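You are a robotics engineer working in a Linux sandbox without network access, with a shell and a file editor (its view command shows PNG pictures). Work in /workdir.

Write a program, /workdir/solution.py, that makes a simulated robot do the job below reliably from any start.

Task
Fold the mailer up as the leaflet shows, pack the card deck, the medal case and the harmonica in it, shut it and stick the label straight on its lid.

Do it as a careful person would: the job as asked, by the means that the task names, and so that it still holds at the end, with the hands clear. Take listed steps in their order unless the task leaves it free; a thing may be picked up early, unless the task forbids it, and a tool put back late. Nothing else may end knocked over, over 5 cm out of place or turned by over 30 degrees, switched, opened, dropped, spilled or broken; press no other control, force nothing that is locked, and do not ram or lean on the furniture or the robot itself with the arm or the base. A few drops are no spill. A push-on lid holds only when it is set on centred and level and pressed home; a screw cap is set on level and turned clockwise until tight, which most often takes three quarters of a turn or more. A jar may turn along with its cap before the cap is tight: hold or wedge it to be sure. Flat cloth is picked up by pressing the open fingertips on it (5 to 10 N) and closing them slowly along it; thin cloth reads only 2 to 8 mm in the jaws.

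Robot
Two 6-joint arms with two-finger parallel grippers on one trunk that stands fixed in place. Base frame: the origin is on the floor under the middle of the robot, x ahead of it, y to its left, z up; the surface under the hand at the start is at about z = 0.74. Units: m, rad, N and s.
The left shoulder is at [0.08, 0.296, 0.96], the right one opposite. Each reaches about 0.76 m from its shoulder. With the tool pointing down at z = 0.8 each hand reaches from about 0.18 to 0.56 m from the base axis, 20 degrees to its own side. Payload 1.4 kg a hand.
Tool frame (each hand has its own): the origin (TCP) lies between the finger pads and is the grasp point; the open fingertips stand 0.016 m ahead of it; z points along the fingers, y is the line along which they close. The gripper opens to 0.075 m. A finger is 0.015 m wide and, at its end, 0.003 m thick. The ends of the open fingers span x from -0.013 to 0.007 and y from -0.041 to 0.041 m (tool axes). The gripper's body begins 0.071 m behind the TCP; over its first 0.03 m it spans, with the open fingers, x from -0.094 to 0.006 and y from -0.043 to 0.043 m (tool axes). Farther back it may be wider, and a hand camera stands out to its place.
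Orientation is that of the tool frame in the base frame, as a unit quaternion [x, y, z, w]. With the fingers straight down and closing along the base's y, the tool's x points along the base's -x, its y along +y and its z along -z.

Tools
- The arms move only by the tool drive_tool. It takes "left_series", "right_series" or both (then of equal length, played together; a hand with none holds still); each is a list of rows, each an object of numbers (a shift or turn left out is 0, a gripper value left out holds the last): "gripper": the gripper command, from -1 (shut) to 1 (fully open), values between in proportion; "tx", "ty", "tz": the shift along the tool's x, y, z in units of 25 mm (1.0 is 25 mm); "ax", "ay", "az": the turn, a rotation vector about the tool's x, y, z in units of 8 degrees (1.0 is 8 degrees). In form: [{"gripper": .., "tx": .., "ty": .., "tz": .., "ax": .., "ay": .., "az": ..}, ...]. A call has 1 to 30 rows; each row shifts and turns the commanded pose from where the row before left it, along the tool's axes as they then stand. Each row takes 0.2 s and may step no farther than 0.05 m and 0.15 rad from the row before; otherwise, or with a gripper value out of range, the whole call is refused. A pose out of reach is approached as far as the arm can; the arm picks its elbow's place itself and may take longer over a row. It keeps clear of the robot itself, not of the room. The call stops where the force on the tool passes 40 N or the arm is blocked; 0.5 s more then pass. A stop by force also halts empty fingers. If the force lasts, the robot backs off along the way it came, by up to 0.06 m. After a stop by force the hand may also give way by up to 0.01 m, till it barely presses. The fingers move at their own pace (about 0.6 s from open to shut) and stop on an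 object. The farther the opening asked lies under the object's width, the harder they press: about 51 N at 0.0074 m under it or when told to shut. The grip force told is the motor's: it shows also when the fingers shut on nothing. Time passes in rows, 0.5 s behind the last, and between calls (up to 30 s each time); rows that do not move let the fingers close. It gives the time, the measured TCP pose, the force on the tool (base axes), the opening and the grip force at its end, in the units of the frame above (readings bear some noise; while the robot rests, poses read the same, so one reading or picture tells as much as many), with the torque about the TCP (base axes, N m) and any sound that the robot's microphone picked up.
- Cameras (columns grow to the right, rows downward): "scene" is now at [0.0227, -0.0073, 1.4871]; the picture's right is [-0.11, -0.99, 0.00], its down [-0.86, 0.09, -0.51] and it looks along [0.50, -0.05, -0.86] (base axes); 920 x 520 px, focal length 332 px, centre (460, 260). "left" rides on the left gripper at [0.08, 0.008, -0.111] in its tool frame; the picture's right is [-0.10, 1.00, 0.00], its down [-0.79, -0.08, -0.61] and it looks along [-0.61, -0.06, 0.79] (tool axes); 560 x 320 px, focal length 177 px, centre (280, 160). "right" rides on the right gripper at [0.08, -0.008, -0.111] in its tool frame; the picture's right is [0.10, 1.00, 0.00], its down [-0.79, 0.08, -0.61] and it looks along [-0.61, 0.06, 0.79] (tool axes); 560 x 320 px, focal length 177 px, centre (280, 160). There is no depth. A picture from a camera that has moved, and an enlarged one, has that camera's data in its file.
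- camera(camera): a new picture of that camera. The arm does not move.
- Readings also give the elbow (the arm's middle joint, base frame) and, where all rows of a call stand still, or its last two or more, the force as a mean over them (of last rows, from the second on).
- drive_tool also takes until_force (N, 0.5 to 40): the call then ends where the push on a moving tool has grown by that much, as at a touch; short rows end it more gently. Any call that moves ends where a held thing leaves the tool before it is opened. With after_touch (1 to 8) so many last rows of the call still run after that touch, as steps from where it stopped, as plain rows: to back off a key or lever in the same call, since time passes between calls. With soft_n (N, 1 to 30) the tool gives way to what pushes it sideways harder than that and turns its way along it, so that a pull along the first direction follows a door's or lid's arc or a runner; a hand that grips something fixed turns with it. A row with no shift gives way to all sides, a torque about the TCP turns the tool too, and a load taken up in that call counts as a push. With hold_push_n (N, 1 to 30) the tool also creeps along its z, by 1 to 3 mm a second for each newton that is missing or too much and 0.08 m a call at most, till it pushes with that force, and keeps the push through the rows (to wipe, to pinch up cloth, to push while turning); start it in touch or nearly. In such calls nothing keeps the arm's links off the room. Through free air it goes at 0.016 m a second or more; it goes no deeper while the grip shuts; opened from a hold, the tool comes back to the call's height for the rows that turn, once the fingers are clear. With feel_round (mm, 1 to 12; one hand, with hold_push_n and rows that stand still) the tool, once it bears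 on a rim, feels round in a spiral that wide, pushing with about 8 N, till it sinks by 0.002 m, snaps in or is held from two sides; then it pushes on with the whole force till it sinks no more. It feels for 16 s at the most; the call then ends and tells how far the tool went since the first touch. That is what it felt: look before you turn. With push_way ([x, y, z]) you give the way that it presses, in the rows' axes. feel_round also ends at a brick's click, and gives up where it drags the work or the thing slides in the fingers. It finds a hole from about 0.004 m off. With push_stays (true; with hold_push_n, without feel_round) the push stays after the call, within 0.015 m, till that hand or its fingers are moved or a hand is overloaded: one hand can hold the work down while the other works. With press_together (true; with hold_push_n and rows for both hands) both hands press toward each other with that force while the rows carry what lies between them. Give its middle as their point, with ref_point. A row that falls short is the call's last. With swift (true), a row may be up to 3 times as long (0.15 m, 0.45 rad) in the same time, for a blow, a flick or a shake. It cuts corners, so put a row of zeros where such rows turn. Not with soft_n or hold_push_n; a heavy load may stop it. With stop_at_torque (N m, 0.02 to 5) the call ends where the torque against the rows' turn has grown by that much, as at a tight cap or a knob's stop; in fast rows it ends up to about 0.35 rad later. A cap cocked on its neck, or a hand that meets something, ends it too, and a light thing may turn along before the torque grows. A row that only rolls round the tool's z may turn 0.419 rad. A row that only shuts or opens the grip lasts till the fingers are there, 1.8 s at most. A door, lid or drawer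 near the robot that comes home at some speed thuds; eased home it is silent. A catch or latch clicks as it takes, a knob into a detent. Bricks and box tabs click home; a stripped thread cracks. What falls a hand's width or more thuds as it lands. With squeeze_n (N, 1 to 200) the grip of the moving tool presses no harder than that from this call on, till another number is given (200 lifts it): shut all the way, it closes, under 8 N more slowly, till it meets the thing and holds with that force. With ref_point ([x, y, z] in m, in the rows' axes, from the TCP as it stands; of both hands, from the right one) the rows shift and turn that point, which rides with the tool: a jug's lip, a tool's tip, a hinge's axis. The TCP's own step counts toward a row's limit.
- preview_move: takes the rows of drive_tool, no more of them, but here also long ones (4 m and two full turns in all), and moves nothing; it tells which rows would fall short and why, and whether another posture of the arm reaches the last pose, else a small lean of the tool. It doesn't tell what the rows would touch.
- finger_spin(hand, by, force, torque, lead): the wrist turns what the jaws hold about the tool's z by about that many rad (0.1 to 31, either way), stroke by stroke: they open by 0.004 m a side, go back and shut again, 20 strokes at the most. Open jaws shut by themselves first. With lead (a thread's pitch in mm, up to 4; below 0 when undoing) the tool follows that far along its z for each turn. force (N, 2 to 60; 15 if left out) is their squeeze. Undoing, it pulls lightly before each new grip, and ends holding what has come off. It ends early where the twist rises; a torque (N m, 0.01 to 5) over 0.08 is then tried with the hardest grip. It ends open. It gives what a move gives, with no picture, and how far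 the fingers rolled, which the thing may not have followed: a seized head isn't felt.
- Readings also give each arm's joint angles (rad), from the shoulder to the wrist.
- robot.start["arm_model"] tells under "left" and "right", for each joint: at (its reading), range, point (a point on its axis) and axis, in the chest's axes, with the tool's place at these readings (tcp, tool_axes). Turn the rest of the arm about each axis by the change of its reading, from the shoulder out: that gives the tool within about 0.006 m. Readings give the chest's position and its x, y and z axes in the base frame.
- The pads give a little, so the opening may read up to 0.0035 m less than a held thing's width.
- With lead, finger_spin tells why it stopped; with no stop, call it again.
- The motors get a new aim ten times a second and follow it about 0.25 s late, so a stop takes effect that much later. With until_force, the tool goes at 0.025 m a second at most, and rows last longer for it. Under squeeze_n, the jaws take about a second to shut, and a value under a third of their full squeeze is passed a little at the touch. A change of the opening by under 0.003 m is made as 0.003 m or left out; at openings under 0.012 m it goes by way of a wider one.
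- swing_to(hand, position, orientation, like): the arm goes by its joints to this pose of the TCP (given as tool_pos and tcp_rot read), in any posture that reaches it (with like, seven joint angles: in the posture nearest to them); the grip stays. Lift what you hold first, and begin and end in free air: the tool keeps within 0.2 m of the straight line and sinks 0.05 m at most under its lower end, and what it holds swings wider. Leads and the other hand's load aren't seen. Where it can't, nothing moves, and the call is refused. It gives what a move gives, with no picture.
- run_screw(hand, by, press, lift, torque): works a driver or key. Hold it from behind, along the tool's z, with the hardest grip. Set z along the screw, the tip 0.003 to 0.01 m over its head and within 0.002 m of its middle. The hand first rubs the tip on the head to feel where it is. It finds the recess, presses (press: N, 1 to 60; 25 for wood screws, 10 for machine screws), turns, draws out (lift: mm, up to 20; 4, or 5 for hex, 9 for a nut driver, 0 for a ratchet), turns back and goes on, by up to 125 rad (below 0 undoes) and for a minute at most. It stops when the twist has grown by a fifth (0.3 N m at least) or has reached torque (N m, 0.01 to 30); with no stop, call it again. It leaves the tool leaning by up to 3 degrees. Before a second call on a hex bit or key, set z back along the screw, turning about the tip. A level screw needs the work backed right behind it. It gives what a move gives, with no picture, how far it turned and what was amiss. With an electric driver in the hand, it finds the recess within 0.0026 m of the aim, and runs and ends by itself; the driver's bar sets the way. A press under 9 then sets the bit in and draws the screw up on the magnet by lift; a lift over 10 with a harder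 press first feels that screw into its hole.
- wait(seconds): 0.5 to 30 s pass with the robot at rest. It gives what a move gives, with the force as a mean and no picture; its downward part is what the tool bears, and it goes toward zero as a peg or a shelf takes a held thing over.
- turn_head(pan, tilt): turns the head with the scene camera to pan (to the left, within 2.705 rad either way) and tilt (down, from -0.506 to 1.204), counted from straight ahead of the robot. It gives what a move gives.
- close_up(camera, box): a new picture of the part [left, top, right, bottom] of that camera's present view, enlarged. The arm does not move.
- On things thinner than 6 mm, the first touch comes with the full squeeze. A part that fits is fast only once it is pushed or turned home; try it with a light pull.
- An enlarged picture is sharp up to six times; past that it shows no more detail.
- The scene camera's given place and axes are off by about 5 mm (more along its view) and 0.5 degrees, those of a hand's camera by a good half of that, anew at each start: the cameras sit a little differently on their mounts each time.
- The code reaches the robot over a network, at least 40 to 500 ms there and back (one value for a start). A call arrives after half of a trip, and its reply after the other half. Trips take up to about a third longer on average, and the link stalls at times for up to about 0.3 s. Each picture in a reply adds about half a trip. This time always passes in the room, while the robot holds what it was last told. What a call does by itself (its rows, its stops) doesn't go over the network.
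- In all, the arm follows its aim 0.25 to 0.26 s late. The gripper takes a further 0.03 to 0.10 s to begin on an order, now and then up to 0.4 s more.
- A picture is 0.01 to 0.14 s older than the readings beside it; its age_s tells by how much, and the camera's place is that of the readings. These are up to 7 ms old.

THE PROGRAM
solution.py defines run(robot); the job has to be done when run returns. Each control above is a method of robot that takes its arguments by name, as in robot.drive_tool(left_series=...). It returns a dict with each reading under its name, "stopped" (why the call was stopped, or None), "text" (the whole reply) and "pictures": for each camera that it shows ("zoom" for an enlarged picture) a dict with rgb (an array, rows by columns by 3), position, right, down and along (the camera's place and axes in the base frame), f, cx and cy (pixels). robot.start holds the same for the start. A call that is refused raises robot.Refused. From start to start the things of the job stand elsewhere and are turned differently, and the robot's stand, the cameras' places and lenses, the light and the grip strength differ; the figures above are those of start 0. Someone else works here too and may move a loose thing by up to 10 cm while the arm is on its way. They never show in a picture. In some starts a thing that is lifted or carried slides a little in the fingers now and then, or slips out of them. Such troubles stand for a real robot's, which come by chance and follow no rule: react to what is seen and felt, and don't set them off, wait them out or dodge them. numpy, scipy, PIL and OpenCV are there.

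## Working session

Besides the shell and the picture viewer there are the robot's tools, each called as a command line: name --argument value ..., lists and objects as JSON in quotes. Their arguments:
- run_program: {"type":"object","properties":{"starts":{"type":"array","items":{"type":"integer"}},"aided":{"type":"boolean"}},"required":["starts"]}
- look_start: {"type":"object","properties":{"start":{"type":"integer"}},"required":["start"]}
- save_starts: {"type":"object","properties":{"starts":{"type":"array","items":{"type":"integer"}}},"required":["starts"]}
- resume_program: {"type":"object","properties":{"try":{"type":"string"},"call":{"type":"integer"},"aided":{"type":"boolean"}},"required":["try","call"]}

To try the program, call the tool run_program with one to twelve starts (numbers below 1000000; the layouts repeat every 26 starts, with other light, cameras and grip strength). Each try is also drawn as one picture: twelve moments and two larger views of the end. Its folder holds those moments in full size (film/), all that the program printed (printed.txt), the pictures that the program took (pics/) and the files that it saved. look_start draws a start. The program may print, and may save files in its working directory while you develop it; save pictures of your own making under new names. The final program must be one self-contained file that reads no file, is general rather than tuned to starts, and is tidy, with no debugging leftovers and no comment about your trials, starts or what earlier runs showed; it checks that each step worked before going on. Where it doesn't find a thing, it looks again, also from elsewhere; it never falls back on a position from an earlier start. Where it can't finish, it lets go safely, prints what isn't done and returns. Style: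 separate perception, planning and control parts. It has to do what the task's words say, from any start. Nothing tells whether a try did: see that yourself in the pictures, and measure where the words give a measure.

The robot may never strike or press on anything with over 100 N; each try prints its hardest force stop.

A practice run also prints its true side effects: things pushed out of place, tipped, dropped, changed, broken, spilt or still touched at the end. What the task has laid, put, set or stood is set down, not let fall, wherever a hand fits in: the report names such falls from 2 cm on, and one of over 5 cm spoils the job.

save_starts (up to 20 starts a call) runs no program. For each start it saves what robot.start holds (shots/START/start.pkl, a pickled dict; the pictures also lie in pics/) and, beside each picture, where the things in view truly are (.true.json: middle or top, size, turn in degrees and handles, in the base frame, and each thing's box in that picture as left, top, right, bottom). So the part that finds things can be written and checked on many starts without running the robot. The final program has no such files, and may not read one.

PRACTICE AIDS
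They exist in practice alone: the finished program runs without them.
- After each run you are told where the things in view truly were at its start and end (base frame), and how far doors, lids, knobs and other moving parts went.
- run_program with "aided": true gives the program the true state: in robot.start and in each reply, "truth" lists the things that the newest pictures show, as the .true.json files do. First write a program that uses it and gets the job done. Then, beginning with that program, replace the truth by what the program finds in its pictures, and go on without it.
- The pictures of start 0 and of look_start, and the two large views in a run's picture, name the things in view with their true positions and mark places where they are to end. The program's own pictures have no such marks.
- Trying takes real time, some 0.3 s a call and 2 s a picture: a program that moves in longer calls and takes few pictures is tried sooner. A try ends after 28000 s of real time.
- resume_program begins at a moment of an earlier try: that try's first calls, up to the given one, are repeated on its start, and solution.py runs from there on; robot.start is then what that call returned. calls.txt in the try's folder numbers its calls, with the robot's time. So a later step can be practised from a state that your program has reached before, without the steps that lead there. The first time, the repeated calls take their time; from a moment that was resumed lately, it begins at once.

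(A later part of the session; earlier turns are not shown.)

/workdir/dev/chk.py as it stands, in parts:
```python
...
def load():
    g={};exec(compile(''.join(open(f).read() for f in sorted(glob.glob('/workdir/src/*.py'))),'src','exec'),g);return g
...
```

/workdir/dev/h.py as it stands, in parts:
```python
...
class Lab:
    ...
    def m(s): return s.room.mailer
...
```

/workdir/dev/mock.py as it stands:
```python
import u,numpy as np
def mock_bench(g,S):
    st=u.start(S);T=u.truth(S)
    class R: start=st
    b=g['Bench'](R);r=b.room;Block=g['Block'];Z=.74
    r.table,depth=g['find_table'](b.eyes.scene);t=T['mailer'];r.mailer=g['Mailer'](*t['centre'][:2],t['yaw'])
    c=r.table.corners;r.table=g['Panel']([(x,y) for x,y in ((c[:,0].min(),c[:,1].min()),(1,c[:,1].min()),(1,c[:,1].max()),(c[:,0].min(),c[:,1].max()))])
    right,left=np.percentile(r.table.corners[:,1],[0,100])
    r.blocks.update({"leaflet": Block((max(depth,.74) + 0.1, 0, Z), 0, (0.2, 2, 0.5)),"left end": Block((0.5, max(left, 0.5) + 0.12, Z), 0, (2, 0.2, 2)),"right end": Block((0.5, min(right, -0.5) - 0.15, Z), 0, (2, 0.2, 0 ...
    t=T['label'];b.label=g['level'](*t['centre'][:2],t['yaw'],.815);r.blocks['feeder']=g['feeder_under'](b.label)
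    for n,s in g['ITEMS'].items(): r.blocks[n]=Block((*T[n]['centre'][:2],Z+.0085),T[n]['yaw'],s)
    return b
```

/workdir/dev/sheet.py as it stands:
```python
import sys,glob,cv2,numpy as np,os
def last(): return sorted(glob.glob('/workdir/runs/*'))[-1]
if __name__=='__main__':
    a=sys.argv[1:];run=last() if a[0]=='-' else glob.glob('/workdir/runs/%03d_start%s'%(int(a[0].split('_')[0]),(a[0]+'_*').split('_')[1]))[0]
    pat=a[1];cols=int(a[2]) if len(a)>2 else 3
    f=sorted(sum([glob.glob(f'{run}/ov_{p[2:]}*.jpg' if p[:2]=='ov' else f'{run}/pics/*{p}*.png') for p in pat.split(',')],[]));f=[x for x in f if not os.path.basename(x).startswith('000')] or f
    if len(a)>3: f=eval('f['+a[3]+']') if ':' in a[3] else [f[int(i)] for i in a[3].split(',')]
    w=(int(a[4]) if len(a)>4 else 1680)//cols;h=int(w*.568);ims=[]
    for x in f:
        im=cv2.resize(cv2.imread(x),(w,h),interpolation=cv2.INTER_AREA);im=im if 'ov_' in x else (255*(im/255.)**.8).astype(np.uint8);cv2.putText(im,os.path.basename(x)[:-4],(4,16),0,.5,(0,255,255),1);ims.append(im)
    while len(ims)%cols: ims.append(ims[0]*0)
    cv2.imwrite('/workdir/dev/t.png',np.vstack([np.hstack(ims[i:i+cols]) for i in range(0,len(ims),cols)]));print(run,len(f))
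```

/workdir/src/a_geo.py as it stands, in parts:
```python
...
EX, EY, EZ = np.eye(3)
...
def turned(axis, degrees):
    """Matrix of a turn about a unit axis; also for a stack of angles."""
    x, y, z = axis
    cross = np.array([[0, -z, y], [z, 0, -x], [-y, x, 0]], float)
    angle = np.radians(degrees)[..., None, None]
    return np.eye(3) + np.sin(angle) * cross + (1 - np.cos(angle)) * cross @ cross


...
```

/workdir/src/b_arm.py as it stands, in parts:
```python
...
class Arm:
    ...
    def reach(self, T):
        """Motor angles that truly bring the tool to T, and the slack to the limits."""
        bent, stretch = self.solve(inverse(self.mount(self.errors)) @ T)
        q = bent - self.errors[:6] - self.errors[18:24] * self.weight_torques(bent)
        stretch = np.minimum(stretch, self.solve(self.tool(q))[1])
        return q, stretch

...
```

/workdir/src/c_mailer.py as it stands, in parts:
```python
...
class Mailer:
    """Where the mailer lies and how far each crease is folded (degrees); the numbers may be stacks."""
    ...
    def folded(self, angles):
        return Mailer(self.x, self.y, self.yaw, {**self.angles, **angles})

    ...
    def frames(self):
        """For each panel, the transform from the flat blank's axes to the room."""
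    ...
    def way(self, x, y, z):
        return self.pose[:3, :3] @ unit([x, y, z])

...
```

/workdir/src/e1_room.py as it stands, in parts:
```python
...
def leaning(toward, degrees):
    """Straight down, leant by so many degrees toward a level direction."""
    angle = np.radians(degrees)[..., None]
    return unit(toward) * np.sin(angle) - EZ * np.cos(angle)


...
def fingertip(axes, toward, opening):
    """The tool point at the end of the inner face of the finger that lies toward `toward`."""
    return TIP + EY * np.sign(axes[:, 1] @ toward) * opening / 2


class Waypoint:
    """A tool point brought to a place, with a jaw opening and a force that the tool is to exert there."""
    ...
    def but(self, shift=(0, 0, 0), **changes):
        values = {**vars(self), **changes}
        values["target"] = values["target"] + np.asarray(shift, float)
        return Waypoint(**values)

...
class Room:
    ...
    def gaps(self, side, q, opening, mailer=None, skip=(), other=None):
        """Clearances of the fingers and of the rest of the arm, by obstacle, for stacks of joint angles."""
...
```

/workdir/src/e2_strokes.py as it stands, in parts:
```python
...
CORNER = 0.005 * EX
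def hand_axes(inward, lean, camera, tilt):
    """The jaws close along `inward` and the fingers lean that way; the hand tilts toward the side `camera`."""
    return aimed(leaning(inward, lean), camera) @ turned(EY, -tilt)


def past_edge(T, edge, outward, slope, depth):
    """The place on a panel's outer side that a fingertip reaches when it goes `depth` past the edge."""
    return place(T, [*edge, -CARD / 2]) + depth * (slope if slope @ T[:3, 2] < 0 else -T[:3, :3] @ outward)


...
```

```bash
cd /workdir; cat dev/h2.py; cat dev/mk; cat exp/t1.py; cat runs/070_start12/log.txt | cut -c1-220
```

```text
# ---------------------------------------------------------------- dev harness
import pickle, base64, time, traceback
np.set_printoptions(suppress=True, linewidth=200)
LOG = open('log.txt', 'w')
def log(*a): print(*a, file=LOG, flush=True)
def mm(v): return np.round(np.asarray(v) * 1e3, 1) if np.ndim(v) else round(float(v) * 1e3, 1)
def short(n): return ''.join(w[0] for w in n.split()).upper() if n != 'lid' else 'LID'
class Spy:
    def __init__(s, robot, n0=0):
        s._r = robot; s.start = robot.start; s.Refused = robot.Refused; s.n = n0; s.T = {}; s.fresh = {}; s.last = robot.start; s.seen = set(); s.pics = 0
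        s.note(robot.start)
    def note(s, r):
        t = r.get('truth') or []
        if isinstance(t, dict): t = t.get('things', [])
        if t: s.fresh = {x['name']: x for x in t}; s.T.update(s.fresh)
        for l in r.get('text', '').split('\n'):
            if l.strip() and not l.startswith(('time', 'left_', 'right_', 'chest', 'head pan', 'left joints allow', 'right joints allow', 'taken')) and 'of its own' not in l and 'pic' not in l:
                log('   TEXT', s.n, l[:200])
        if r.get('stopped'): log('   STOP', s.n, r['stopped'])
    def __getattr__(s, name):
        f = getattr(s._r, name)
        def call(**k):
            try: r = f(**k)
            except s.Refused as e: log('   REFUSED', s.n, name, str(e)[:200]); raise
            s.n += 1; s.note(r); s.pics += name in ('camera', 'close_up')
            if 'left_tool_pos' in r: s.last = r
            return r
        return call
def freeze(o, memo):
    if isinstance(o, Spy): return ('@robot',)
    if isinstance(o, dict): return {k: freeze(v, memo) for k, v in o.items()}
    if isinstance(o, list): return [freeze(v, memo) for v in o]
    if type(o).__name__ in globals() and hasattr(o, '__dict__'):
        if id(o) in memo: return ('@ref', id(o))
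        memo[id(o)] = 1
        return ('@obj', id(o), type(o).__name__, {k: freeze(v, memo) for k, v in vars(o).items() if not (isinstance(o, View) and np.size(v) > 999)})
    return o
def thaw(o, memo):
    if isinstance(o, dict): return {k: thaw(v, memo) for k, v in o.items()}
    if isinstance(o, list): return [thaw(v, memo) for v in o]
    if isinstance(o, tuple) and len(o) and isinstance(o[0], str) and o[0][0] == '@':
        if o[0] == '@robot': return memo['robot']
        if o[0] == '@obj':
            x = memo[o[1]] = object.__new__(globals()[o[2]]); vars(x).update(thaw(o[3], memo))
        return memo[o[1]]
    return o
def checkpoint(b, name):
    pickle.dump({'n': b.robot.n, 'T': b.robot.T, 'name': name, 'bench': freeze(b, {})}, open(f'cp_{name}.pkl', 'wb'))
    log('CHECKPOINT', name, b.robot.n, 'pics', b.robot.pics, 't %.0f' % b.robot.last.get('time', 0), 'cpu %.0f' % time.process_time())
def make_bench(robot):
    if 'STATE' not in globals(): return Bench(Spy(robot))
    st = pickle.loads(base64.b64decode(STATE)); spy = Spy(robot, st['n']); spy.T = st['T']
    return thaw(st['bench'], {'robot': spy})
def log_things(b):
    T = b.robot.T
    for n, P, per in [('mailer', b.mailer.pose, 360), ('label', b.label, 360)] + [(n, b.room.blocks[n].pose, 180) for n in ITEMS if n in b.room.blocks]:
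        if n in T and P is not None: log('  THING', n, np.round(P[:2, 3], 3), '%.0f' % yaw_of(P), 'err', mm(P[:2, 3] - T[n]['centre'][:2]), '%.1f' % wrap(yaw_of(P) - T[n]['yaw'], per))
def angles_text(m, T, doubt=None, fresh=()):
    out = []
    for n in CREASES:
        t = T.get('mailer ' + n, {}).get('now') if 'mailer ' + n in fresh else None; a = m.angles[n]
        if n in (doubt or {}) or (t is not None and abs(t - a) > 3) or (t is None and doubt is None and abs(a) > 3):
            out.append('%s=%.0f' % (short(n), a) + ('' if t is None else '(%.0f)' % t) + ('?%.0f' % doubt[n] if n in (doubt or {}) and doubt[n] > 2 else ''))
    return ' '.join(out)
_look = Bench.look
def look(s, expected=None, hands=(), slid=0.004):
    fresh = set(); note = s.robot.note
    def note2(r): note(r); fresh.update(s.robot.fresh)
    s.robot.note = note2; before = s.mailer; doubt, wrong = _look(s, expected, hands, slid); del s.robot.note; m = s.mailer; t = s.robot.T.get('mailer')
    log('  LOOK', s.robot.n, '%.3f %.3f %.1f' % (m.x, m.y, m.yaw), 'e%+.0f,%+.0f,%+.1f' % (*mm(np.subtract((m.x, m.y), t['centre'][:2])), wrap(m.yaw - t['yaw'])) if t else '', 'w%.2f' % wrong, angles_text(m, s.robot.T, {n: doubt[n] for n in expected or {}}, fresh))
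    keep(s, 1 + len(hands))
    return doubt, wrong
Bench.look = look
def trace(name, show=lambda r, *a: ''):
    f = globals()[name]
    def g(*a, **k):
        b = next((x for x in a if isinstance(x, Bench)), None); n = b.robot.n if b else ''
        r = f(*a, **k); log(' ', name, n, *[x for x in a if isinstance(x, str)], show(r, *a)); return r
    globals()[name] = g
def vec(v): return '(' + ' '.join('%.2f' % x for x in v) + ')'
trace('plan_transfer', lambda r, *a: '%s m%.0f to %s' % (r[0], r[3] * 1e3, vec(r[2][:2, 3])))
trace('plan_pokes', lambda r, *a: 'm%.0f' % (r[1] * 1e3))
trace('plan_stations', lambda r, *a: ' '.join(vec(m.numbers()[:3]) for m in r[0].values()))
trace('measure_blank', lambda r, b, m: '%.3f %.3f %.1f' % tuple(b.mailer.numbers()[:3]) + ' w%.2f' % r[1])
trace('plan_drag', lambda r, room, st: r and '%d/%d span %.2f to %s' % (len(r['left']), len(st), np.linalg.norm(r['left'][0] - r['right'][0]), vec(st[len(r['left']) - 1].numbers()[:3])))
trace('plan_hold', lambda r, *a: r and 'F%.0f' % -r.force[2])
trace('find_item', lambda r, *a: '%s %.0f s%.2f' % (vec(r[0].centre[:2]), r[0].yaw, r[1]))
for _n in ('draw_item', 'move_item', 'straighten_back_wall'): trace(_n)
_view = View.__init__
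def view_init(s, picture, *a): _view(s, picture, *a); s.rgb = picture['rgb']; SHOWN.append(s); del SHOWN[:-3]
View.__init__ = view_init; SHOWN = []; BENCHES = []
def overlay(v, b):
    im = np.ascontiguousarray((255 * (v.rgb[..., ::-1] / 255.) ** .8).astype(np.uint8)); k = 920 / im.shape[1]; im = cv2.resize(im, (920, 520), interpolation=cv2.INTER_CUBIC)
    def dots(P, c):
        for p in v.pixels(P[(P - v.eye) @ v.pose[:3, 2] > .02]): cv2.circle(im, tuple(int(x) for x in np.clip((p + .5) * k, -9, 999)), 1, c, -1)
    F = stacked_frames(b.mailer.numbers()); P = np.einsum('nij,nj->ni', F[RIM.panel][:, :3, :3], RIM.points) + F[RIM.panel][:, :3, 3]
    dots(P[nearness(F, v.eye, P - v.eye) < 1 + .004 / np.linalg.norm(P - v.eye, axis=1)], (255, 255, 0))
    for h in b.hands.values(): dots(place(h.pose, [TIP + [x, y * h.opening / 2, 0] for x in (-.005, 0, .005) for y in (-1, 1)]), (0, 0, 255))
    return im
def keep(b, count):
    if not isinstance(b.robot._r.start.get('truth'), type(None)) or 1:
        for i, v in enumerate(SHOWN[-count:]): cv2.imwrite('ov_%03d_%d.jpg' % (b.robot.n, i), overlay(v, b), [1, 85])
def snap(b, *cams):
    for c in cams: b.eyes.from_hand(c) if c in SIDES else b.eyes.close_up(b.mailer.point(0, 0, .05), .16) if isinstance(c, str) else b.eyes.close_up(c, .06)
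    keep(b, len(cams)); log('  SNAP', b.robot.n, angles_text(b.mailer, b.robot.T, None, b.robot.fresh))
def st(b, side, tag=''):
    h = b.hands[side]; I = inverse(b.mailer.pose); r = lambda v: '(' + ' '.join('%.0f' % x for x in v) + ')'
    log(f"   {b.robot.n:3d} {tag} {side[0]} at{r(1e3 * place(I, place(h.pose, h.goal.point)))} miss{r(1e3 * I[:3, :3] @ h.miss())} F{r(I[:3, :3] @ h.force())} w{h.opening * 1e3:.0f}")
_follow = Controller.follow; VERBOSE = [0]
def follow(s, pace=0.008, **paths):
    _follow(s, pace, **paths)
    if VERBOSE[0] and BENCHES:
        name = [f.name for f in traceback.extract_stack() if f.name not in ('follow', 'move', 'g')][-1]
        for side in paths: st(BENCHES[-1], side, name)
Controller.follow = follow
def go(robot, last=99, first=None):
    b = make_bench(robot); BENCHES.append(b); k0 = int(pickle.loads(base64.b64decode(STATE))['name'].split('_')[0]) if 'STATE' in globals() else 0
    try:
        for k, (name, step) in enumerate(STEPS[:last + 1]):
            if k < k0: continue
            if k > max(2, k0): checkpoint(b, str(k))
            log('==', k, name); step(b)
        checkpoint(b, str(k + 1))
    except Exception: log('FAILED', b.robot.n, ''.join(l for l in traceback.format_exc().splitlines(True) if not l.startswith('    '))[-700:])
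#!/usr/bin/env python3
# usage: dev/mk exp [run:checkpoint[:start]] -> solution.py
import sys,glob,base64,os,pickle
os.chdir('/workdir');a=sys.argv[1:]
src=''.join(open(f).read() for f in sorted(glob.glob('src/*.py'))+['dev/h2.py'])
if len(a)>1:
    r,c=a[1].split(':');f=glob.glob('runs/%03d_start%s/cp_%s.pkl'%(int(r.split('_')[0]),(r+'_*').split('_')[1],c))[0];b=open(f,'rb').read()
    src+='\nSTATE=%r\n'%base64.b64encode(b).decode();print('resume',os.path.dirname(f),'call',pickle.loads(b)['n'])
for e in a[0].split('+'): src+='\n'+open(f'exp/{e}.py').read()
open('solution.py','w').write(src);compile(src,'solution.py','exec')
def run(robot): VERBOSE[0] = 1; go(robot)
== 5 fold the long walls
  plan_hold  right F18
   116 press r at(-17 -1 -1) miss(-3 1 3) F(-0 -0 -17) w0
   117 free_wing r at(-17 0 -1) miss(-3 -0 3) F(-1 3 -18) w0
   120 flick_up l at(-107 241 -4) miss(-0 1 2) F(0 -0 -4) w50
   121 flick_up l at(-102 228 -2) miss(-2 6 -1) F(2 -6 -1) w51
   122 flick_up l at(-102 190 106) miss(0 -2 3) F(2 -6 -3) w51
   123 flick_up l at(-116 238 112) miss(2 -1 -1) F(0 -0 -0) w50
  LOOK 125 0.415 0.005 -51.4 e+8,-3,-0.4 w0.13 BW=6(6) LID=-2
   126 release r at(-5 -8 34) miss(-0 2 3) F(0 -0 2) w0
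  plan_hold  right F16
   130 press r at(-0 -102 1) miss(0 4 1) F(0 0 -17) w0
   133 go_under l at(-105 227 1) miss(1 1 0) F(1 0 -1) w40
   135 go_under l at(-103 42 251) miss(-1 -2 -1) F(-1 -1 1) w41
   136 back_off l at(-104 202 169) miss(0 0 1) F(-1 -0 1) w40
   138 release r at(-6 -89 61) miss(1 -1 -1) F(0 -0 0) w0
  LOOK 140 0.414 0.004 -51.3 e+7,-4,-0.3 w0.08 FW=27(13) BW=1(7)
  plan_hold  right F18
   144 press r at(-18 -4 -0) miss(-2 4 2) F(-0 1 -19) w0
   145 free_wing r at(-20 -3 -0) miss(-0 3 2) F(-0 3 -19) w0
   148 flick_up l at(-107 242 -4) miss(-0 0 2) F(0 -0 -4) w50
   149 flick_up l at(-101 228 -3) miss(-3 6 -1) F(2 -6 -1) w51
   150 flick_up l at(-100 184 104) miss(-2 4 5) F(2 -6 -0) w51
   151 flick_up l at(-117 238 111) miss(3 -1 0) F(-0 -0 2) w50
  LOOK 153 0.415 0.004 -51.3 e+9,-4,-0.3 w0.17 FW=27(13) BW=6(7) LID=-1(-2)
   154 release r at(-19 -18 37) miss(-0 -0 1) F(0 -0 0) w0
  plan_hold  right F18
   158 press r at(21 -29 0) miss(-1 4 1) F(-0 0 -18) w0
   161 go_under l at(-104 226 1) miss(0 0 1) F(0 0 -0) w40
   162 go_under l at(-105 80 154) miss(1 2 -0) F(-1 -1 1) w41
   163 back_off l at(-104 223 109) miss(-0 1 -0) F(-1 0 1) w40
   164 release r at(22 -44 38) miss(-0 1 0) F(0 -0 1) w0
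  LOOK 166 0.414 0.004 -51.2 e+8,-4,-0.2 w0.29 FW=23(13) BW=31(30)
  plan_hold  left F17
   171 press l at(-3 31 -1) miss(3 -1 2) F(1 -0 -18) w0
   174 go_under r at(40 -122 8) miss(0 2 2) F(0 1 -0) w0
   175 go_under r at(39 -9 38) miss(1 -5 -0) F(-0 4 -6) w0
   177 back_off r at(39 -118 79) miss(1 -1 -1) F(-0 -1 1) w0
  LOOK 179 0.420 0.008 -49.0 e+8,-3,+0.0 w0.22 FW=81(82)
   180 release l at(-17 45 32) miss(1 -1 2) F(0 0 1) w0
  plan_hold  right F17
   185 press r at(211 -4 -2) miss(-1 4 4) F(-0 0 -16) w0
   188 go_under l at(-108 226 70) miss(4 -18 -3) F(2 -3 -3) w0
   190 go_under l at(-60 -10 23) miss(10 23 15) F(-0 -0 -1) w0
   192 back_off l at(-103 138 178) miss(-1 -1 2) F(-0 0 1) w0
  LOOK 194 0.423 0.006 -46.4 e-2,+0,-7.4 w0.29 BW=33 LID=-2(-0)?3
   197 go_under l at(-105 216 75) miss(1 -12 -2) F(1 -2 -2) w0
   199 go_under l at(-60 -9 23) miss(10 23 15) F(-0 -0 -1) w0
   201 back_off l at(-103 141 176) miss(0 1 1) F(-1 0 2) w0
  LOOK 203 0.424 0.006 -44.8 e-1,-0,-5.8 w0.26 BW=26 LID=-8(-1)?3
   206 go_under l at(-105 226 48) miss(1 -9 -2) F(1 -2 -1) w0
   208 go_under l at(-60 -11 22) miss(10 23 15) F(-0 0 -0) w0
   210 back_off l at(-103 171 163) miss(2 0 0) F(-0 0 1) w0
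  LOOK 212 0.426 0.006 -43.0 e+2,+1,-4.0 w0.24 BW=28?2 LID=-9(-2)?3
FAILED 212 Traceback (most recent call last):
  File "solution.py", line 2415, in go
  File "solution.py", line 2174, in fold_long_walls
  File "solution.py", line 2165, in fold_wall_over
<run_path>.Setback: the back wall does not stay up
```

```bash
cd /workdir; ls runs/070_start12; ls runs/070_start12/film; python3 dev/sheet.py 70_12 ov 3 4:12 1400; grep -n "def overfold" -A32 exp/prim.py | cut -c1-260
```

```text
calls.txt
film
film.png
log.txt
ov_125_0.jpg
ov_125_1.jpg
ov_140_0.jpg
ov_140_1.jpg
ov_153_0.jpg
ov_153_1.jpg
ov_166_0.jpg
ov_166_1.jpg
ov_179_0.jpg
ov_179_1.jpg
ov_194_0.jpg
ov_194_1.jpg
ov_203_0.jpg
ov_203_1.jpg
ov_212_0.jpg
ov_212_1.jpg
pics
printed.txt
solution.py
00_237s.png
01_254s.png
02_286s.png
03_302s.png
04_320s.png
05_355s.png
06_375s.png
07_421s.png
08_446s.png
09_480s.png
10_564s.png
11_570s.png
/workdir/runs/070_start12 8
149:def overfold(b, crease, P, panel, camera, rows, spots):
150-    c = b.c; H = OTHER[P]; s = np.sign(rows[0][4]); see = dict(half=.2, at=(0, .04 * s + .03, .06)); key = crease.replace(' ', '_')
151-    m = b.m; a = m.angles[crease]; out = m.way(0, s, 0); top = rows[-1][0]
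152-    path, states = shove(m, crease, panel, [(a, *rows[0][1:])] + [r for r in rows[1:] if r[0] > a + 5], m.way(*camera))
153-    log('--- over', crease); b.check2(P, path, states)
154-    if spots: press(b, H, plan_hold(b.room, H, [m.point(*p, .0015) for p in spots], [m.folded({crease: x}) for x in np.linspace(top, a, 4)], postures(b, P, path), 16))
155-    w = path[0].but(force=0 * EZ); b.travel(P, w.but(out * .025 + .003 * EZ)); c.move(P, w); b.st(P, 'under')
156-    c.move(P, *path, pace=.015); b.st(P, 'end'); c.wait(20); b.st(H); back_off(b, P, path, out); release(b, H)
157-    b.look('rest', **see, need={crease: 88}); assume(b, **{key: 88}); b.save(crease[:4] + 'over')
158-
159-def pinch_way(m, side, x, tilt, camera, depth=.012, force=0):
160-    F = m.frames()['front wall']; A = aimed(F[:3, 1], m.way(camera, 0, 0)) @ turned(EY, -tilt)
161-    return Waypoint(A, place(F, [x, -.1315 + depth, 0]), 0 * EZ, 0, -force * EZ)
162-def plan_pinch(b, side, states, others=None, xs=(.03, .05, .07)):
163-    best = None; s = SIGN[side]
164-    for x in xs:
165-        for camera in (s, -s):
166-            for tilt in (-30, -15, 0, 15, 30, 40):
167-                score = .03
168-                for m in states:
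169-                    w = pinch_way(m, side, s * x, tilt, camera, force=10); q, slack = b.hands[side].arm.reach(w.pose)
170-                    qc = sum(b.hands[side].motor_aims([w]))[0]
171-                    g = b.room.gaps(side, q, .03, mailer=m, skip=['arm', 'front wall'])
172-                    score = min(score, slack * .08, min(min(v) for v in g.values()), *(b.room.robot_margin(side, a, others or []) for a in (q, qc)))
173-                score += .0001 * tilt * camera * s + .05 * x
174-                if best is None or score > best[0]: best = (score, s * x, tilt, camera)
175-    log('   check pinch', side, best); return best[1:]
176-def pinch(b, side, grip, upright=88, force=10):
177-    m = b.m; w = pinch_way(m, side, *grip).but(opening=.03)
178-    b.travel(side, w.but(-.045 * w.axes[:, 2])); b.c.move(side, w, pace=.012); b.c.move(side, *[w.but(opening=0)] * 4)
179-    b.room.mailer = m = m.folded({'front wall': upright}); b.c.move(side, pinch_way(m, side, *grip), pinch_way(m, side, *grip, force=force), pace=.01); b.st(side, 'pinch')
180-def unpinch(b, side):
181-    h = b.hands[side]; w = h.goal.but(force=0 * EZ); b.c.move(side, w, *[w.but(opening=.03)] * 3, w.but(-.05 * w.axes[:, 2], opening=.03), pace=.012)
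```

View /workdir/dev/t.png

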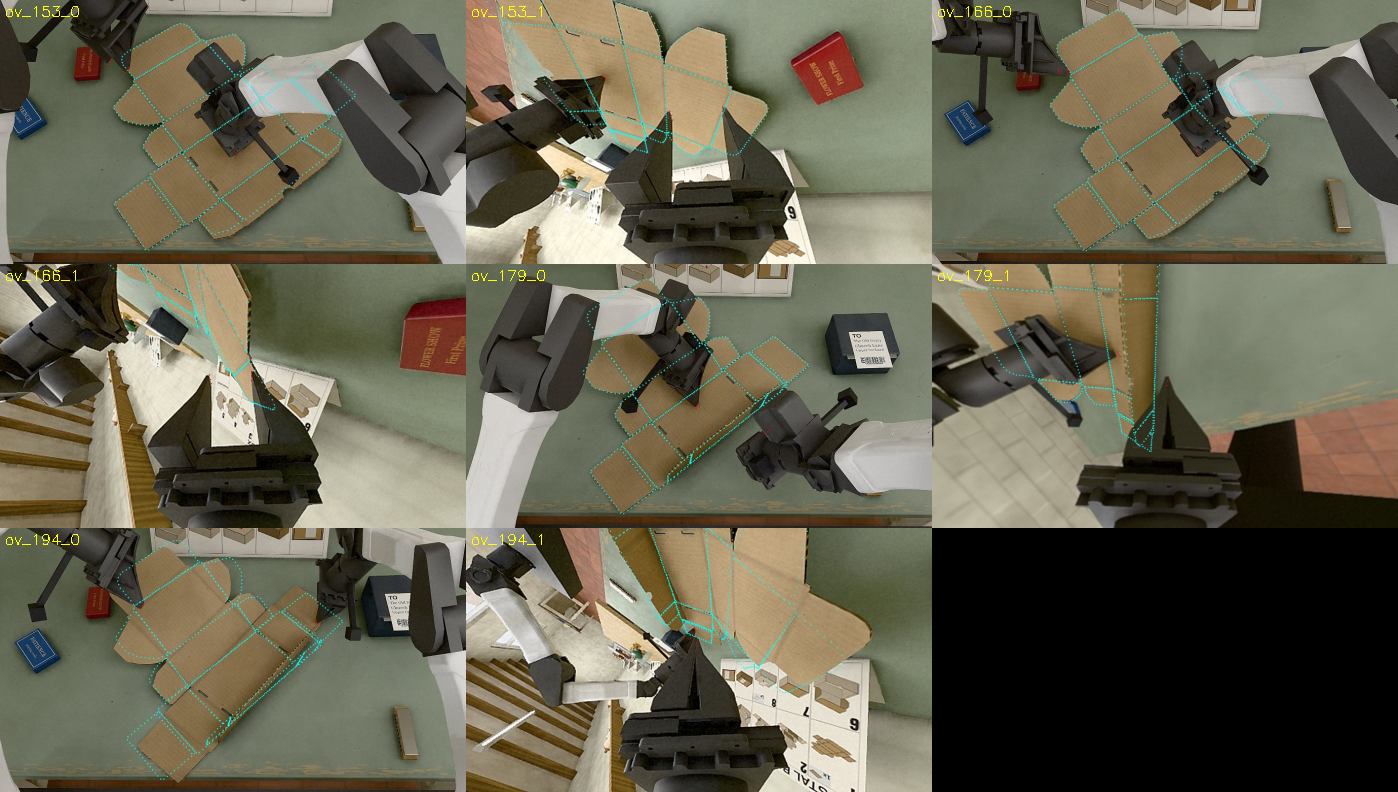

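```bash
cd /workdir; cat dev/chk.py; cat dev/q1.py | head -30; cat src/d2_track.py src/d5_eyes.py src/d1_view.py
```

```text
# offline check of strokes: chk(g,b,side,path,shapes)
import sys;sys.path.insert(0,'/workdir/dev')
import glob,numpy as np,u
from mock import mock_bench
np.set_printoptions(suppress=True,linewidth=200,precision=2)
def load():
    g={};exec(compile(''.join(open(f).read() for f in sorted(glob.glob('/workdir/src/*.py'))),'src','exec'),g);return g
def chk(b,side,path,shapes=None,tag=''):
    h=b.hands[side];q,s=h.arm.reach(np.array([w.pose for w in path]));_,push=h.motor_aims(path);s2=h.arm.solve(h.arm.tool(q+push))[1]
    out=[]
    for k,w in enumerate(path):
        G=b.room.gaps(side,q[k],w.opening or 0,mailer=shapes[k*len(shapes)//len(path)] if shapes else None,skip=['arm','card deck','medal case','harmonica'])
        n=min(G,key=lambda n:G[n][1]);out.append((G[n][1],n,k))
    print(tag,side,'slack %.2f@%d cmd %.2f'%(s.min(),s.argmin(),s2.min()),'give %.2f'%abs(push).max(),'body %.0f %s@%d'%(min(out)[0]*1e3,*min(out)[1:]),'n',len(path))
from chk import *
g=load();globals().update(g);b=mock_bench(g,12);m=Mailer(.413,.002,-51);b.room.mailer=m
chk(b,'left',flick(m,'back wall',6),[m.folded({'back wall':a}) for a in np.linspace(0,40,11)],'flick')
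m1=m.folded({'back wall':10});chk(b,'left',wing_lift(raising(m1),'back wall'),raising(m1),'raise')
m1=m.folded({"back wall":8});p=wing_lift(rocking(m1),'front wall');chk(b,'left',p,rocking(m1),'rock')
I=inverse(m.pose)
for w in p[::4]: print(place(I,w.target),I[:3,:3]@w.force)
for s,m in(('left',Mailer(.4,.036,-90)),('right',Mailer(.39,0,-90))):
    m=m.folded({'back wall':88,'front wall':88,**{x+e:90 for x in SIDES for e in(' front ear',' back ear')}});chk(b,s,flick(m,s+' outer wall',4),[m.folded({s+' outer wall':a}) for a in np.linspace(0,40,11)],'flick')


# ======================================================================
# Perception: the shape of the mailer
# ======================================================================

PANEL_CORNERS = np.array([panel.corners[np.minimum(np.arange(8), len(panel.corners) - 1)] for panel in PANELS.values()])


def lineage(name):
    return [] if name == "base" else [name] + lineage(PANELS[name].parent)


FINE_SPREAD = np.array([0.004, 0.004, 2.5] + [6] * len(CREASES))
CARRIES = np.array([[crease in lineage(name) for crease in CREASES] for name in PANELS])


def stacked_frames(numbers):
    return np.stack(list(Mailer.of(numbers).frames().values()), -3)


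def nearness(frames, eye, rays):
    """For rays from the eye, one over the multiple of the ray at which it first meets the card; else 0."""
    corners = place(frames, PANEL_CORNERS) - eye
    heights = dot(corners[..., 0, :], frames[..., :3, 2])[..., None] + 1e-9
    sides = np.cross(corners, np.roll(corners, -1, -2)) * np.sign(heights)[..., None]
    planes = np.concatenate([(frames[..., :3, 2] / heights)[..., None, :], sides], -2).swapaxes(-2, -3)
    planes = planes.reshape(*planes.shape[:-3], -1, 3).astype(np.float32)
    values = planes @ np.swapaxes(rays, -1, -2).astype(np.float32)
    values = values.reshape(*values.shape[:-2], 9, len(PANELS), -1)
    return np.where(values[..., 1:, :, :].min(-3) >= 0, values[..., 0, :, :], 0).max(-2)


class Evidence:
    """What one view says about the mailer: where edges run, and where card or table shows."""

    def __init__(self, view, middle):
        self.view = view
        millimetre = float(view.scale(middle)) / 1000
        blur = max(0.8 * millimetre, 0.8)
        known = view.known(max(2.5 * millimetre, 2.5))
        tensor = 0
        for image, gain in ((view.light, 1.0), (view.cardness, 0.4)):
            smooth = cv2.GaussianBlur(image, (0, 0), blur) * gain * 2.5 * blur
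            dx, dy = (cv2.Sobel(smooth, cv2.CV_32F, *order) / 8 for order in ((1, 0), (0, 1)))
            tensor = tensor + np.dstack([dx * dx, dx * dy, dy * dy]) * known[..., None]
        self.sharp = np.dstack([cv2.GaussianBlur(tensor, (0, 0), blur), known])
        capped = tensor / (1 + (tensor[..., :1] + tensor[..., 2:]) / 0.04)
        self.soft = np.dstack([cv2.GaussianBlur(capped, (0, 0), 3 * blur) * 2, known])
        self.cell = max(round(7 * millimetre), 4)
        step = max(round(10 * millimetre), 8)
        rows, columns = np.nonzero((view.card | view.table)[::step, ::step] & (known[::step, ::step] > 0))
        rays = view.rays(np.c_[columns, rows] * float(step))
        near = np.linalg.norm(np.cross(unit(rays), middle - view.eye), axis=1) < 0.33
        self.rays, self.is_card = rays[near], view.card[rows * step, columns * step][near]

    def rims(self, frames):
        """The rims' points, the ways across them, how much each one counts and how well its flutes show."""
        T = frames[..., RIM.panel, :3, :]
        points, along, out = ((T[..., :3] @ v[..., None])[..., 0] for v in (RIM.points, RIM.along, RIM.out))
        points, normal = points + T[..., 3], T[..., 2]
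        toward = unit(self.view.eye - points)
        face_only = (dot(out, toward) < 0) | ~RIM.cut
        points = points + normal * (face_only * np.sign(dot(normal, toward)) * CARD / 2)[..., None]
        rays = points - self.view.eye
        seen = nearness(frames, self.view.eye, rays) < 1 + 0.004 / np.linalg.norm(rays, axis=-1)
        across = np.cross(along, toward)
        weights = np.linalg.norm(across, axis=-1) * seen * np.where(RIM.cut, 1, 0.5) * RIM.plain
        return points, unit(across), weights, np.where(face_only, 0, np.clip(3 * dot(out, toward), 0, 1))

    def contrast(self, tensor, points, across):
        """The step in brightness or colour across the rims, and whether the picture tells."""
        n = unit(self.view.pixels(points + 0.001 * across) - self.view.pixels(points))
        xx, xy, yy, known = np.moveaxis(self.view.sample(tensor, points), -1, 0)
        return np.sqrt(np.maximum(xx * n[..., 0] ** 2 + 2 * xy * n[..., 0] * n[..., 1] + yy * n[..., 1] ** 2, 0)), known

    def wrong_pixels(self, frames):
        return np.sum((nearness(frames, self.view.eye, self.rays) > 0) != self.is_card, axis=-1)

    def score(self, frames, tensor):
        """How well each of a stack of shapes explains the view; a bit of an edge earns its credit only once."""
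        points, across, weights, fluted = self.rims(frames)
        step, known = self.contrast(tensor, points, across)
        merit = weights * known * (0.8 + 0.7 * fluted) * (np.tanh(step / (0.13 + 0.17 * fluted)) - 0.4)
        cells = (np.clip(self.view.pixels(points), 0, self.view.size) // self.cell).astype(int)
        credit = np.zeros((len(frames), *(self.view.size // self.cell + 1)))
        np.maximum.at(credit, (np.arange(len(frames))[:, None], cells[..., 0], cells[..., 1]), merit)
        return credit.sum((1, 2)) + np.minimum(merit, 0).sum(1) - self.wrong_pixels(frames)

    def edges(self, mailer, frames, reach):
        """Rates of the rims' places by the mailer's numbers, how far off the edges lie, and their weights."""
        points, across, weights, _ = self.rims(frames)
        keep = weights > 0.1
        points, across, weights = points[keep], across[keep], weights[keep]
        offsets = np.linspace(-reach, reach, 21)
        step, known = self.contrast(self.sharp, points[:, None] + offsets[:, None] * across[:, None], across[:, None])
        misses, heights = peaks(step, offsets)
        axes = np.array([EZ] + [T[:3, :3] @ PANELS[name].axis for name, T in zip(CREASES, frames[1:])])
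        pivots = np.array([mailer.pose[:3, 3]] + [place(T, PANELS[name].hinge) for name, T in zip(CREASES, frames[1:])])
        turns = dot(np.cross(axes, points[:, None] - pivots), across[:, None]) * np.radians(1)
        turns[:, 1:] *= CARRIES[RIM.panel[keep]]
        return np.c_[across[:, :2], turns], misses, weights * known[:, 10] * np.clip((heights - 0.04) / 0.1, 0, 1)


def settle(evidence, numbers, expected, spread):
    """Pull the mailer's rims onto the nearest edges; gives the numbers and their uncertainties."""
    for reach in (0.009, 0.007, 0.005, 0.004, 0.003, 0.003):
        found = [e.edges(Mailer.of(numbers), stacked_frames(numbers), reach) for e in evidence]
        rates, misses, weights = (np.concatenate(column) for column in zip(*found))
        change, information = robust_step(rates, misses, weights / 0.002 ** 2, reach / 3, expected - numbers, spread)
        numbers = numbers + change
    return numbers, np.sqrt(np.diag(np.linalg.inv(information)))


def fit_mailer(views, mailer, spread):
    """The shape that best explains the views, near an expected one.

    Gives the shape, the uncertainties of its numbers and the share of the card's pixels that it gets wrong."""
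    evidence = [Evidence(view, mailer.point(0, 0, 0.04)) for view in views]
    expected = mailer.numbers()
    random = np.random.default_rng(0)

    def scores(numbers, kind):
        frames = stacked_frames(numbers)
        penalty = np.sum(np.log1p(((numbers - expected) / spread) ** 2), axis=-1)
        return sum(e.score(frames, getattr(e, kind)) for e in evidence) - 1.5 * penalty

    def distinct(pool, count):
        kept = []
        for numbers in pool:
            if len(kept) < count and all(np.any(np.abs(numbers - other) > FINE_SPREAD) for other in kept):
                kept.append(numbers)
        return np.array(kept)

    loose = spread > FINE_SPREAD
    best = expected[None]
    for turn in range(6 if loose.any() else 0):
        parents = best[(len(best) * random.random(40 + 20 * loose.sum()) ** 2).astype(int)]
        fresh = expected + spread * random.normal(size=parents.shape)
        nudged = parents + spread * random.normal(size=parents.shape) * 0.6 ** turn / 2
        redraw = random.random(parents.shape) < (1.3 / loose.sum() if turn else 1)
        pool = np.r_[best, np.where(loose, np.where(redraw, fresh, nudged), parents)]
        best = distinct(pool[np.argsort(-scores(pool, "soft"))], 8)
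    fits = [settle(evidence, numbers, expected, spread) for numbers in distinct([expected, *best], 7)]
    numbers, doubt = fits[np.argmax(scores(np.array([fit[0] for fit in fits]), "sharp"))]
    wrong = sum(e.wrong_pixels(stacked_frames(numbers)) for e in evidence)
    return Mailer.of(numbers), doubt, wrong / max(1, sum(e.is_card.sum() for e in evidence))


# ======================================================================
# Perception: the cameras
# ======================================================================

class Eyes:
    """Takes pictures, and keeps what is known about the cameras."""

    def __init__(self, robot, hands):
        self.robot, self.hands = robot, hands
        first = {name: View(picture) for name, picture in robot.start["pictures"].items()}
        self.tints = {name: view.tint for name, view in first.items()}
        self.mounts = {side: inverse(hands[side].read_pose) @ first[side].stated for side in SIDES}
        self.scene = first["scene"]
        self.scene_correction = np.eye(4)

    def overview(self):
        picture = self.robot.camera(camera="scene")["pictures"]["scene"]
        self.scene = View(picture, self.scene_correction, self.tints["scene"])
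        return self.scene

    def close_up(self, points, border):
        """An enlarged view from the head that holds the points and a border (m) around them."""
        size, pixels = self.scene.size, self.scene.pixels(np.reshape(points, (-1, 3)))
        extent = np.ptp(pixels, axis=0) + 2 * border * self.scene.scale(np.reshape(points, (-1, 3)).mean(0))
        extent = size * np.clip(np.max(extent / size), 1 / 7, 1)
        corner = np.clip((pixels.min(0) + pixels.max(0) - extent) / 2, 0, size - extent)
        reply = self.robot.close_up(camera="scene", box=np.r_[corner, corner + extent].astype(int).tolist())
        return View(reply["pictures"]["zoom"], self.scene_correction, self.tints["scene"])

    def from_hand(self, side):
        hand = self.hands[side]
        correction = camera_correction(hand.arm, hand.q, self.mounts[side], hand.arm.errors)
        picture = self.robot.camera(camera=side)["pictures"][side]
        return View(picture, correction, self.tints[side])


# ======================================================================
# Perception: pictures
# ======================================================================

class View:
    """A picture and its camera, with the pixels sorted by colour."""

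    def __init__(self, picture, correction=np.eye(4), tint=None):
        axes = Rotation.from_matrix(np.transpose([picture[name] for name in ("right", "down", "along")])).as_matrix()
        self.stated = frame(axes, picture["position"])
        self.pose = correction @ self.stated
        self.f, self.centre = picture["f"], np.array([picture["cx"], picture["cy"]]) - 0.5
        self.size = np.array(picture["rgb"].shape[1::-1])
        logs = np.log(cv2.GaussianBlur(picture["rgb"].astype(np.float32), (0, 0), 0.8) + 6)
        self.light = logs[..., 1]
        chroma = logs[..., ::2] - logs[..., 1:2]
        self.tint = self.table_tint(chroma) if tint is None else tint
        self.red, self.blue = np.moveaxis(chroma - self.tint.astype(np.float32), -1, 0)
        self.cardness = np.clip((self.red - 0.04) / 0.2, 0, 1)
        self.table = (np.abs(self.red) < 0.06) & (self.blue < 0.1) & (self.blue > -0.6)
        self.card = (self.red > 0.17) & (self.red < 0.4 - 0.15 * self.blue) & (self.blue < -0.07)
        ground = self.light[(self.table & (self.blue < 0.05)) | self.card]
        self.ground_light = np.median(ground if len(ground) else self.light)

    @property
    def eye(self):
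        return self.pose[:3, 3]

    def table_tint(self, chroma):
        """The table's colour: of the two common hues where the table must be, the card's is the redder."""
        spots = np.stack(np.meshgrid(np.arange(0.3, 0.7, 0.008), np.arange(-0.55, 0.55, 0.008), TABLE_Z), -1)
        values, light = (self.sample(image, spots.reshape(-1, 3), np.nan) for image in (chroma, self.light))
        values = values[(values.sum(1) < -0.1) & (light > np.nanpercentile(np.r_[light, 0], 80) - 0.6)]
        if len(values) < 50:
            return np.zeros(2)
        support = np.sum(np.all(np.abs(values[::5, None] - values) < [0.02, 0.05], axis=-1), axis=1)
        least_red = values[::5][support > support.max() / 5, 0].min()
        return np.median(values[values[:, 0] < least_red + 0.1], axis=0)

    def pixels(self, points):
        local = (points - self.eye) @ self.pose[:3, :3]
        return self.centre + self.f * local[..., :2] / np.maximum(local[..., 2:], 1e-4)

    def rays(self, pixels):
        local = np.concatenate([(pixels - self.centre) / self.f, np.ones_like(pixels[..., :1])], -1)
        return local @ self.pose[:3, :3].T

    def at_height(self, pixels, z):
        rays = self.rays(np.asarray(pixels, float))
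        return self.eye + rays * ((z - self.eye[2]) / np.minimum(rays[..., 2:], -1e-3))

    def sample(self, image, points, outside=0):
        """The image's values where the points show in it."""
        pixels = np.clip(self.pixels(points), -9, 9999).astype(np.float32).reshape(-1, 2)
        grid = np.resize(pixels, (len(pixels) // 512 + 1, 512, 2))
        values = cv2.remap(image.astype(np.float32, copy=False), grid, None, cv2.INTER_LINEAR,
                           borderValue=(outside,) * 4)
        return values.reshape(-1, *image.shape[2:])[:len(pixels)].reshape(points.shape[:-1] + image.shape[2:])

    def scale(self, point):
        """Pixels to a metre at a point's distance."""
        return self.f / np.linalg.norm(point - self.eye)

    def known(self, width):
        """Pixels that show card or table and are at least `width` pixels away from anything else."""
        plain = cv2.morphologyEx((self.card | self.table).astype(np.uint8), cv2.MORPH_CLOSE, disc(width))
        return cv2.erode(plain, disc(width)).astype(np.float32)


def disc(radius):
    return cv2.getStructuringElement(cv2.MORPH_ELLIPSE, (2 * round(radius) + 1,) * 2)


def peaks(profiles, offsets):
    """Where each profile peaks, near peaks being preferred, and how high."""
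    index = np.clip(np.argmax(profiles * (1 - 0.5 * (offsets / offsets[-1]) ** 2), axis=1), 1, len(offsets) - 2)
    before, top, after = (profiles[np.arange(len(index)), index + k] for k in (-1, 0, 1))
    shift = np.clip((before - after) / np.minimum(2 * (before - 2 * top + after), -1e-9), -1, 1)
    return offsets[index] + shift * (offsets[1] - offsets[0]), np.where((top >= before) & (top >= after), top, 0)


def robust_step(rates, misses, weights, softness, pull, spread):
    """Least-squares change of some numbers that minds outliers little; the prior wants the change `pull`."""
    change = np.zeros(len(spread))
    for _ in range(4):
        trust = weights / (1 + ((misses - rates @ change) / softness) ** 2)
        information = rates.T * trust @ rates + np.diag(spread ** -2.0)
        change = np.linalg.solve(information, rates.T @ (trust * misses) + pull / spread ** 2)
    return change, information
```

```bash
cd /workdir; grep -n "overfold(" exp/*.py | cut -c1-330 | tail -4; cat > dev/q1.py <<'E'
from chk import *
g=load();globals().update(g);b=mock_bench(g,12);m=Mailer(.42,.008,-49).folded({'front wall':82})
h=b.hands['left']
for bw in (22,31,42):
  m1=m.folded({'back wall':bw});out=m.way(0,1,0);inward=-out;camera=m.way(-1,0,0)
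  for x,y,tilt,skew,lean in ((-.104,.234,30,0,32),(-.116,.2296,30,0,32),(-.116,.2296,35,0,32),(-.116,.2296,33,20,32),(-.125,.2264,33,10,32)):
    F=m1.frames();axes=turned(F['back wall'][:3,2],skew)@hand_axes(inward,lean,camera,tilt)
    tip=past_edge(F['left lid wing'],(x,y),EY,leaning(inward,lean-17),.018)
    w=Waypoint(axes,tip,fingertip(axes,inward,.006)+CORNER,0)
    r=[]
    for d in (.025,.01,0):
        q,s=h.arm.reach(w.but(d*out).pose);G=b.room.gaps('left',q,0,m1,['left lid wing'])['mailer'];G2=b.room.gaps('left',q,0,m1,['lid','tuck flap'])['mailer']
        r.append('%.0f/%.0f w%.0f'%(G[0]*1e3,G[1]*1e3,G2[0]*1e3))
    print(bw,x,tilt,skew,'slack %.2f'%s,r)
E
cd dev; python3 q1.py
```

```text
exp/walls1.py:5:    overfold(b, *A[:3], A[4], [(0, 32, 30, -.104, .234, .018, 0), (80, 32, 30, -.104, .234, .018, .8), (100, 32, 25, -.1, .234, .022, 1), (130, 28, 15, -.07, .234, .08, 1.3), (168, 20, 5, -.07, .234, .085, 1.6)], [(.19, 0), (.21, 0), (.19, .03)])
exp/walls1.py:9:    overfold(b, 'front wall', 'right', 'front wall', (1, 0, 0), [(0, 35, 0, .03, -.1315, .018, 0), (80, 32, 0, .03, -.1315, .016, .8), (165, 28, 0, .03, -.1315, .014, 1.6)], [(-.165, .03), (-.19, 0), (-.21, 0)])
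exp/walls2.py:9:    overfold(b, 'front wall', 'right', 'front wall', (1, 0, 0), rows, None)
exp/walls2.py:11:    overfold(b, 'back wall', 'left', 'left lid wing', (-1, 0, 0), [(0, 32, 30, -.104, .234, .018, 0), (80, 32, 30, -.104, .234, .018, .8), (98, 32, 25, -.1, .234, .022, 1), (122, 30, 15, -.06, .234, .116, 1.1), (140, 22, 5, -.05, .234, .116, 1.4), (142, 22, 5, -.05, .234, .116, 2.3)], [(.19, 0), (.21, 0), (.19, 
22 -0.104 30 0 slack 0.34 ['-1/41 w23', '-1/34 w10', '1/28 w1']
22 -0.116 30 0 slack 0.39 ['9/42 w23', '9/36 w10', '10/34 w1']
22 -0.116 35 0 slack 0.53 ['15/48 w23', '14/44 w10', '14/39 w1']
22 -0.116 33 20 slack 0.69 ['23/67 w24', '23/67 w10', '23/62 w1']
22 -0.125 33 10 slack 0.71 ['27/60 w24', '27/56 w10', '27/55 w2']
31 -0.104 30 0 slack 0.34 ['-1/36 w23', '-5/29 w10', '-3/24 w1']
31 -0.116 30 0 slack 0.38 ['8/37 w23', '4/32 w10', '5/28 w1']
31 -0.116 35 0 slack 0.52 ['14/44 w24', '11/38 w10', '11/34 w1']
31 -0.116 33 20 slack 0.65 ['25/63 w24', '24/64 w10', '24/61 w1']
31 -0.125 33 10 slack 0.69 ['28/56 w25', '27/53 w10', '27/51 w2']
42 -0.104 30 0 slack 0.36 ['-3/32 w24', '-3/24 w11', '-10/20 w1']
42 -0.116 30 0 slack 0.39 ['4/33 w24', '3/28 w11', '-1/24 w1']
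42 -0.116 35 0 slack 0.53 ['12/41 w25', '10/34 w11', '7/29 w1']
42 -0.116 33 20 slack 0.60 ['28/62 w24', '26/62 w10', '24/58 w1']
42 -0.125 33 10 slack 0.67 ['29/53 w25', '27/50 w10', '27/48 w1']
```

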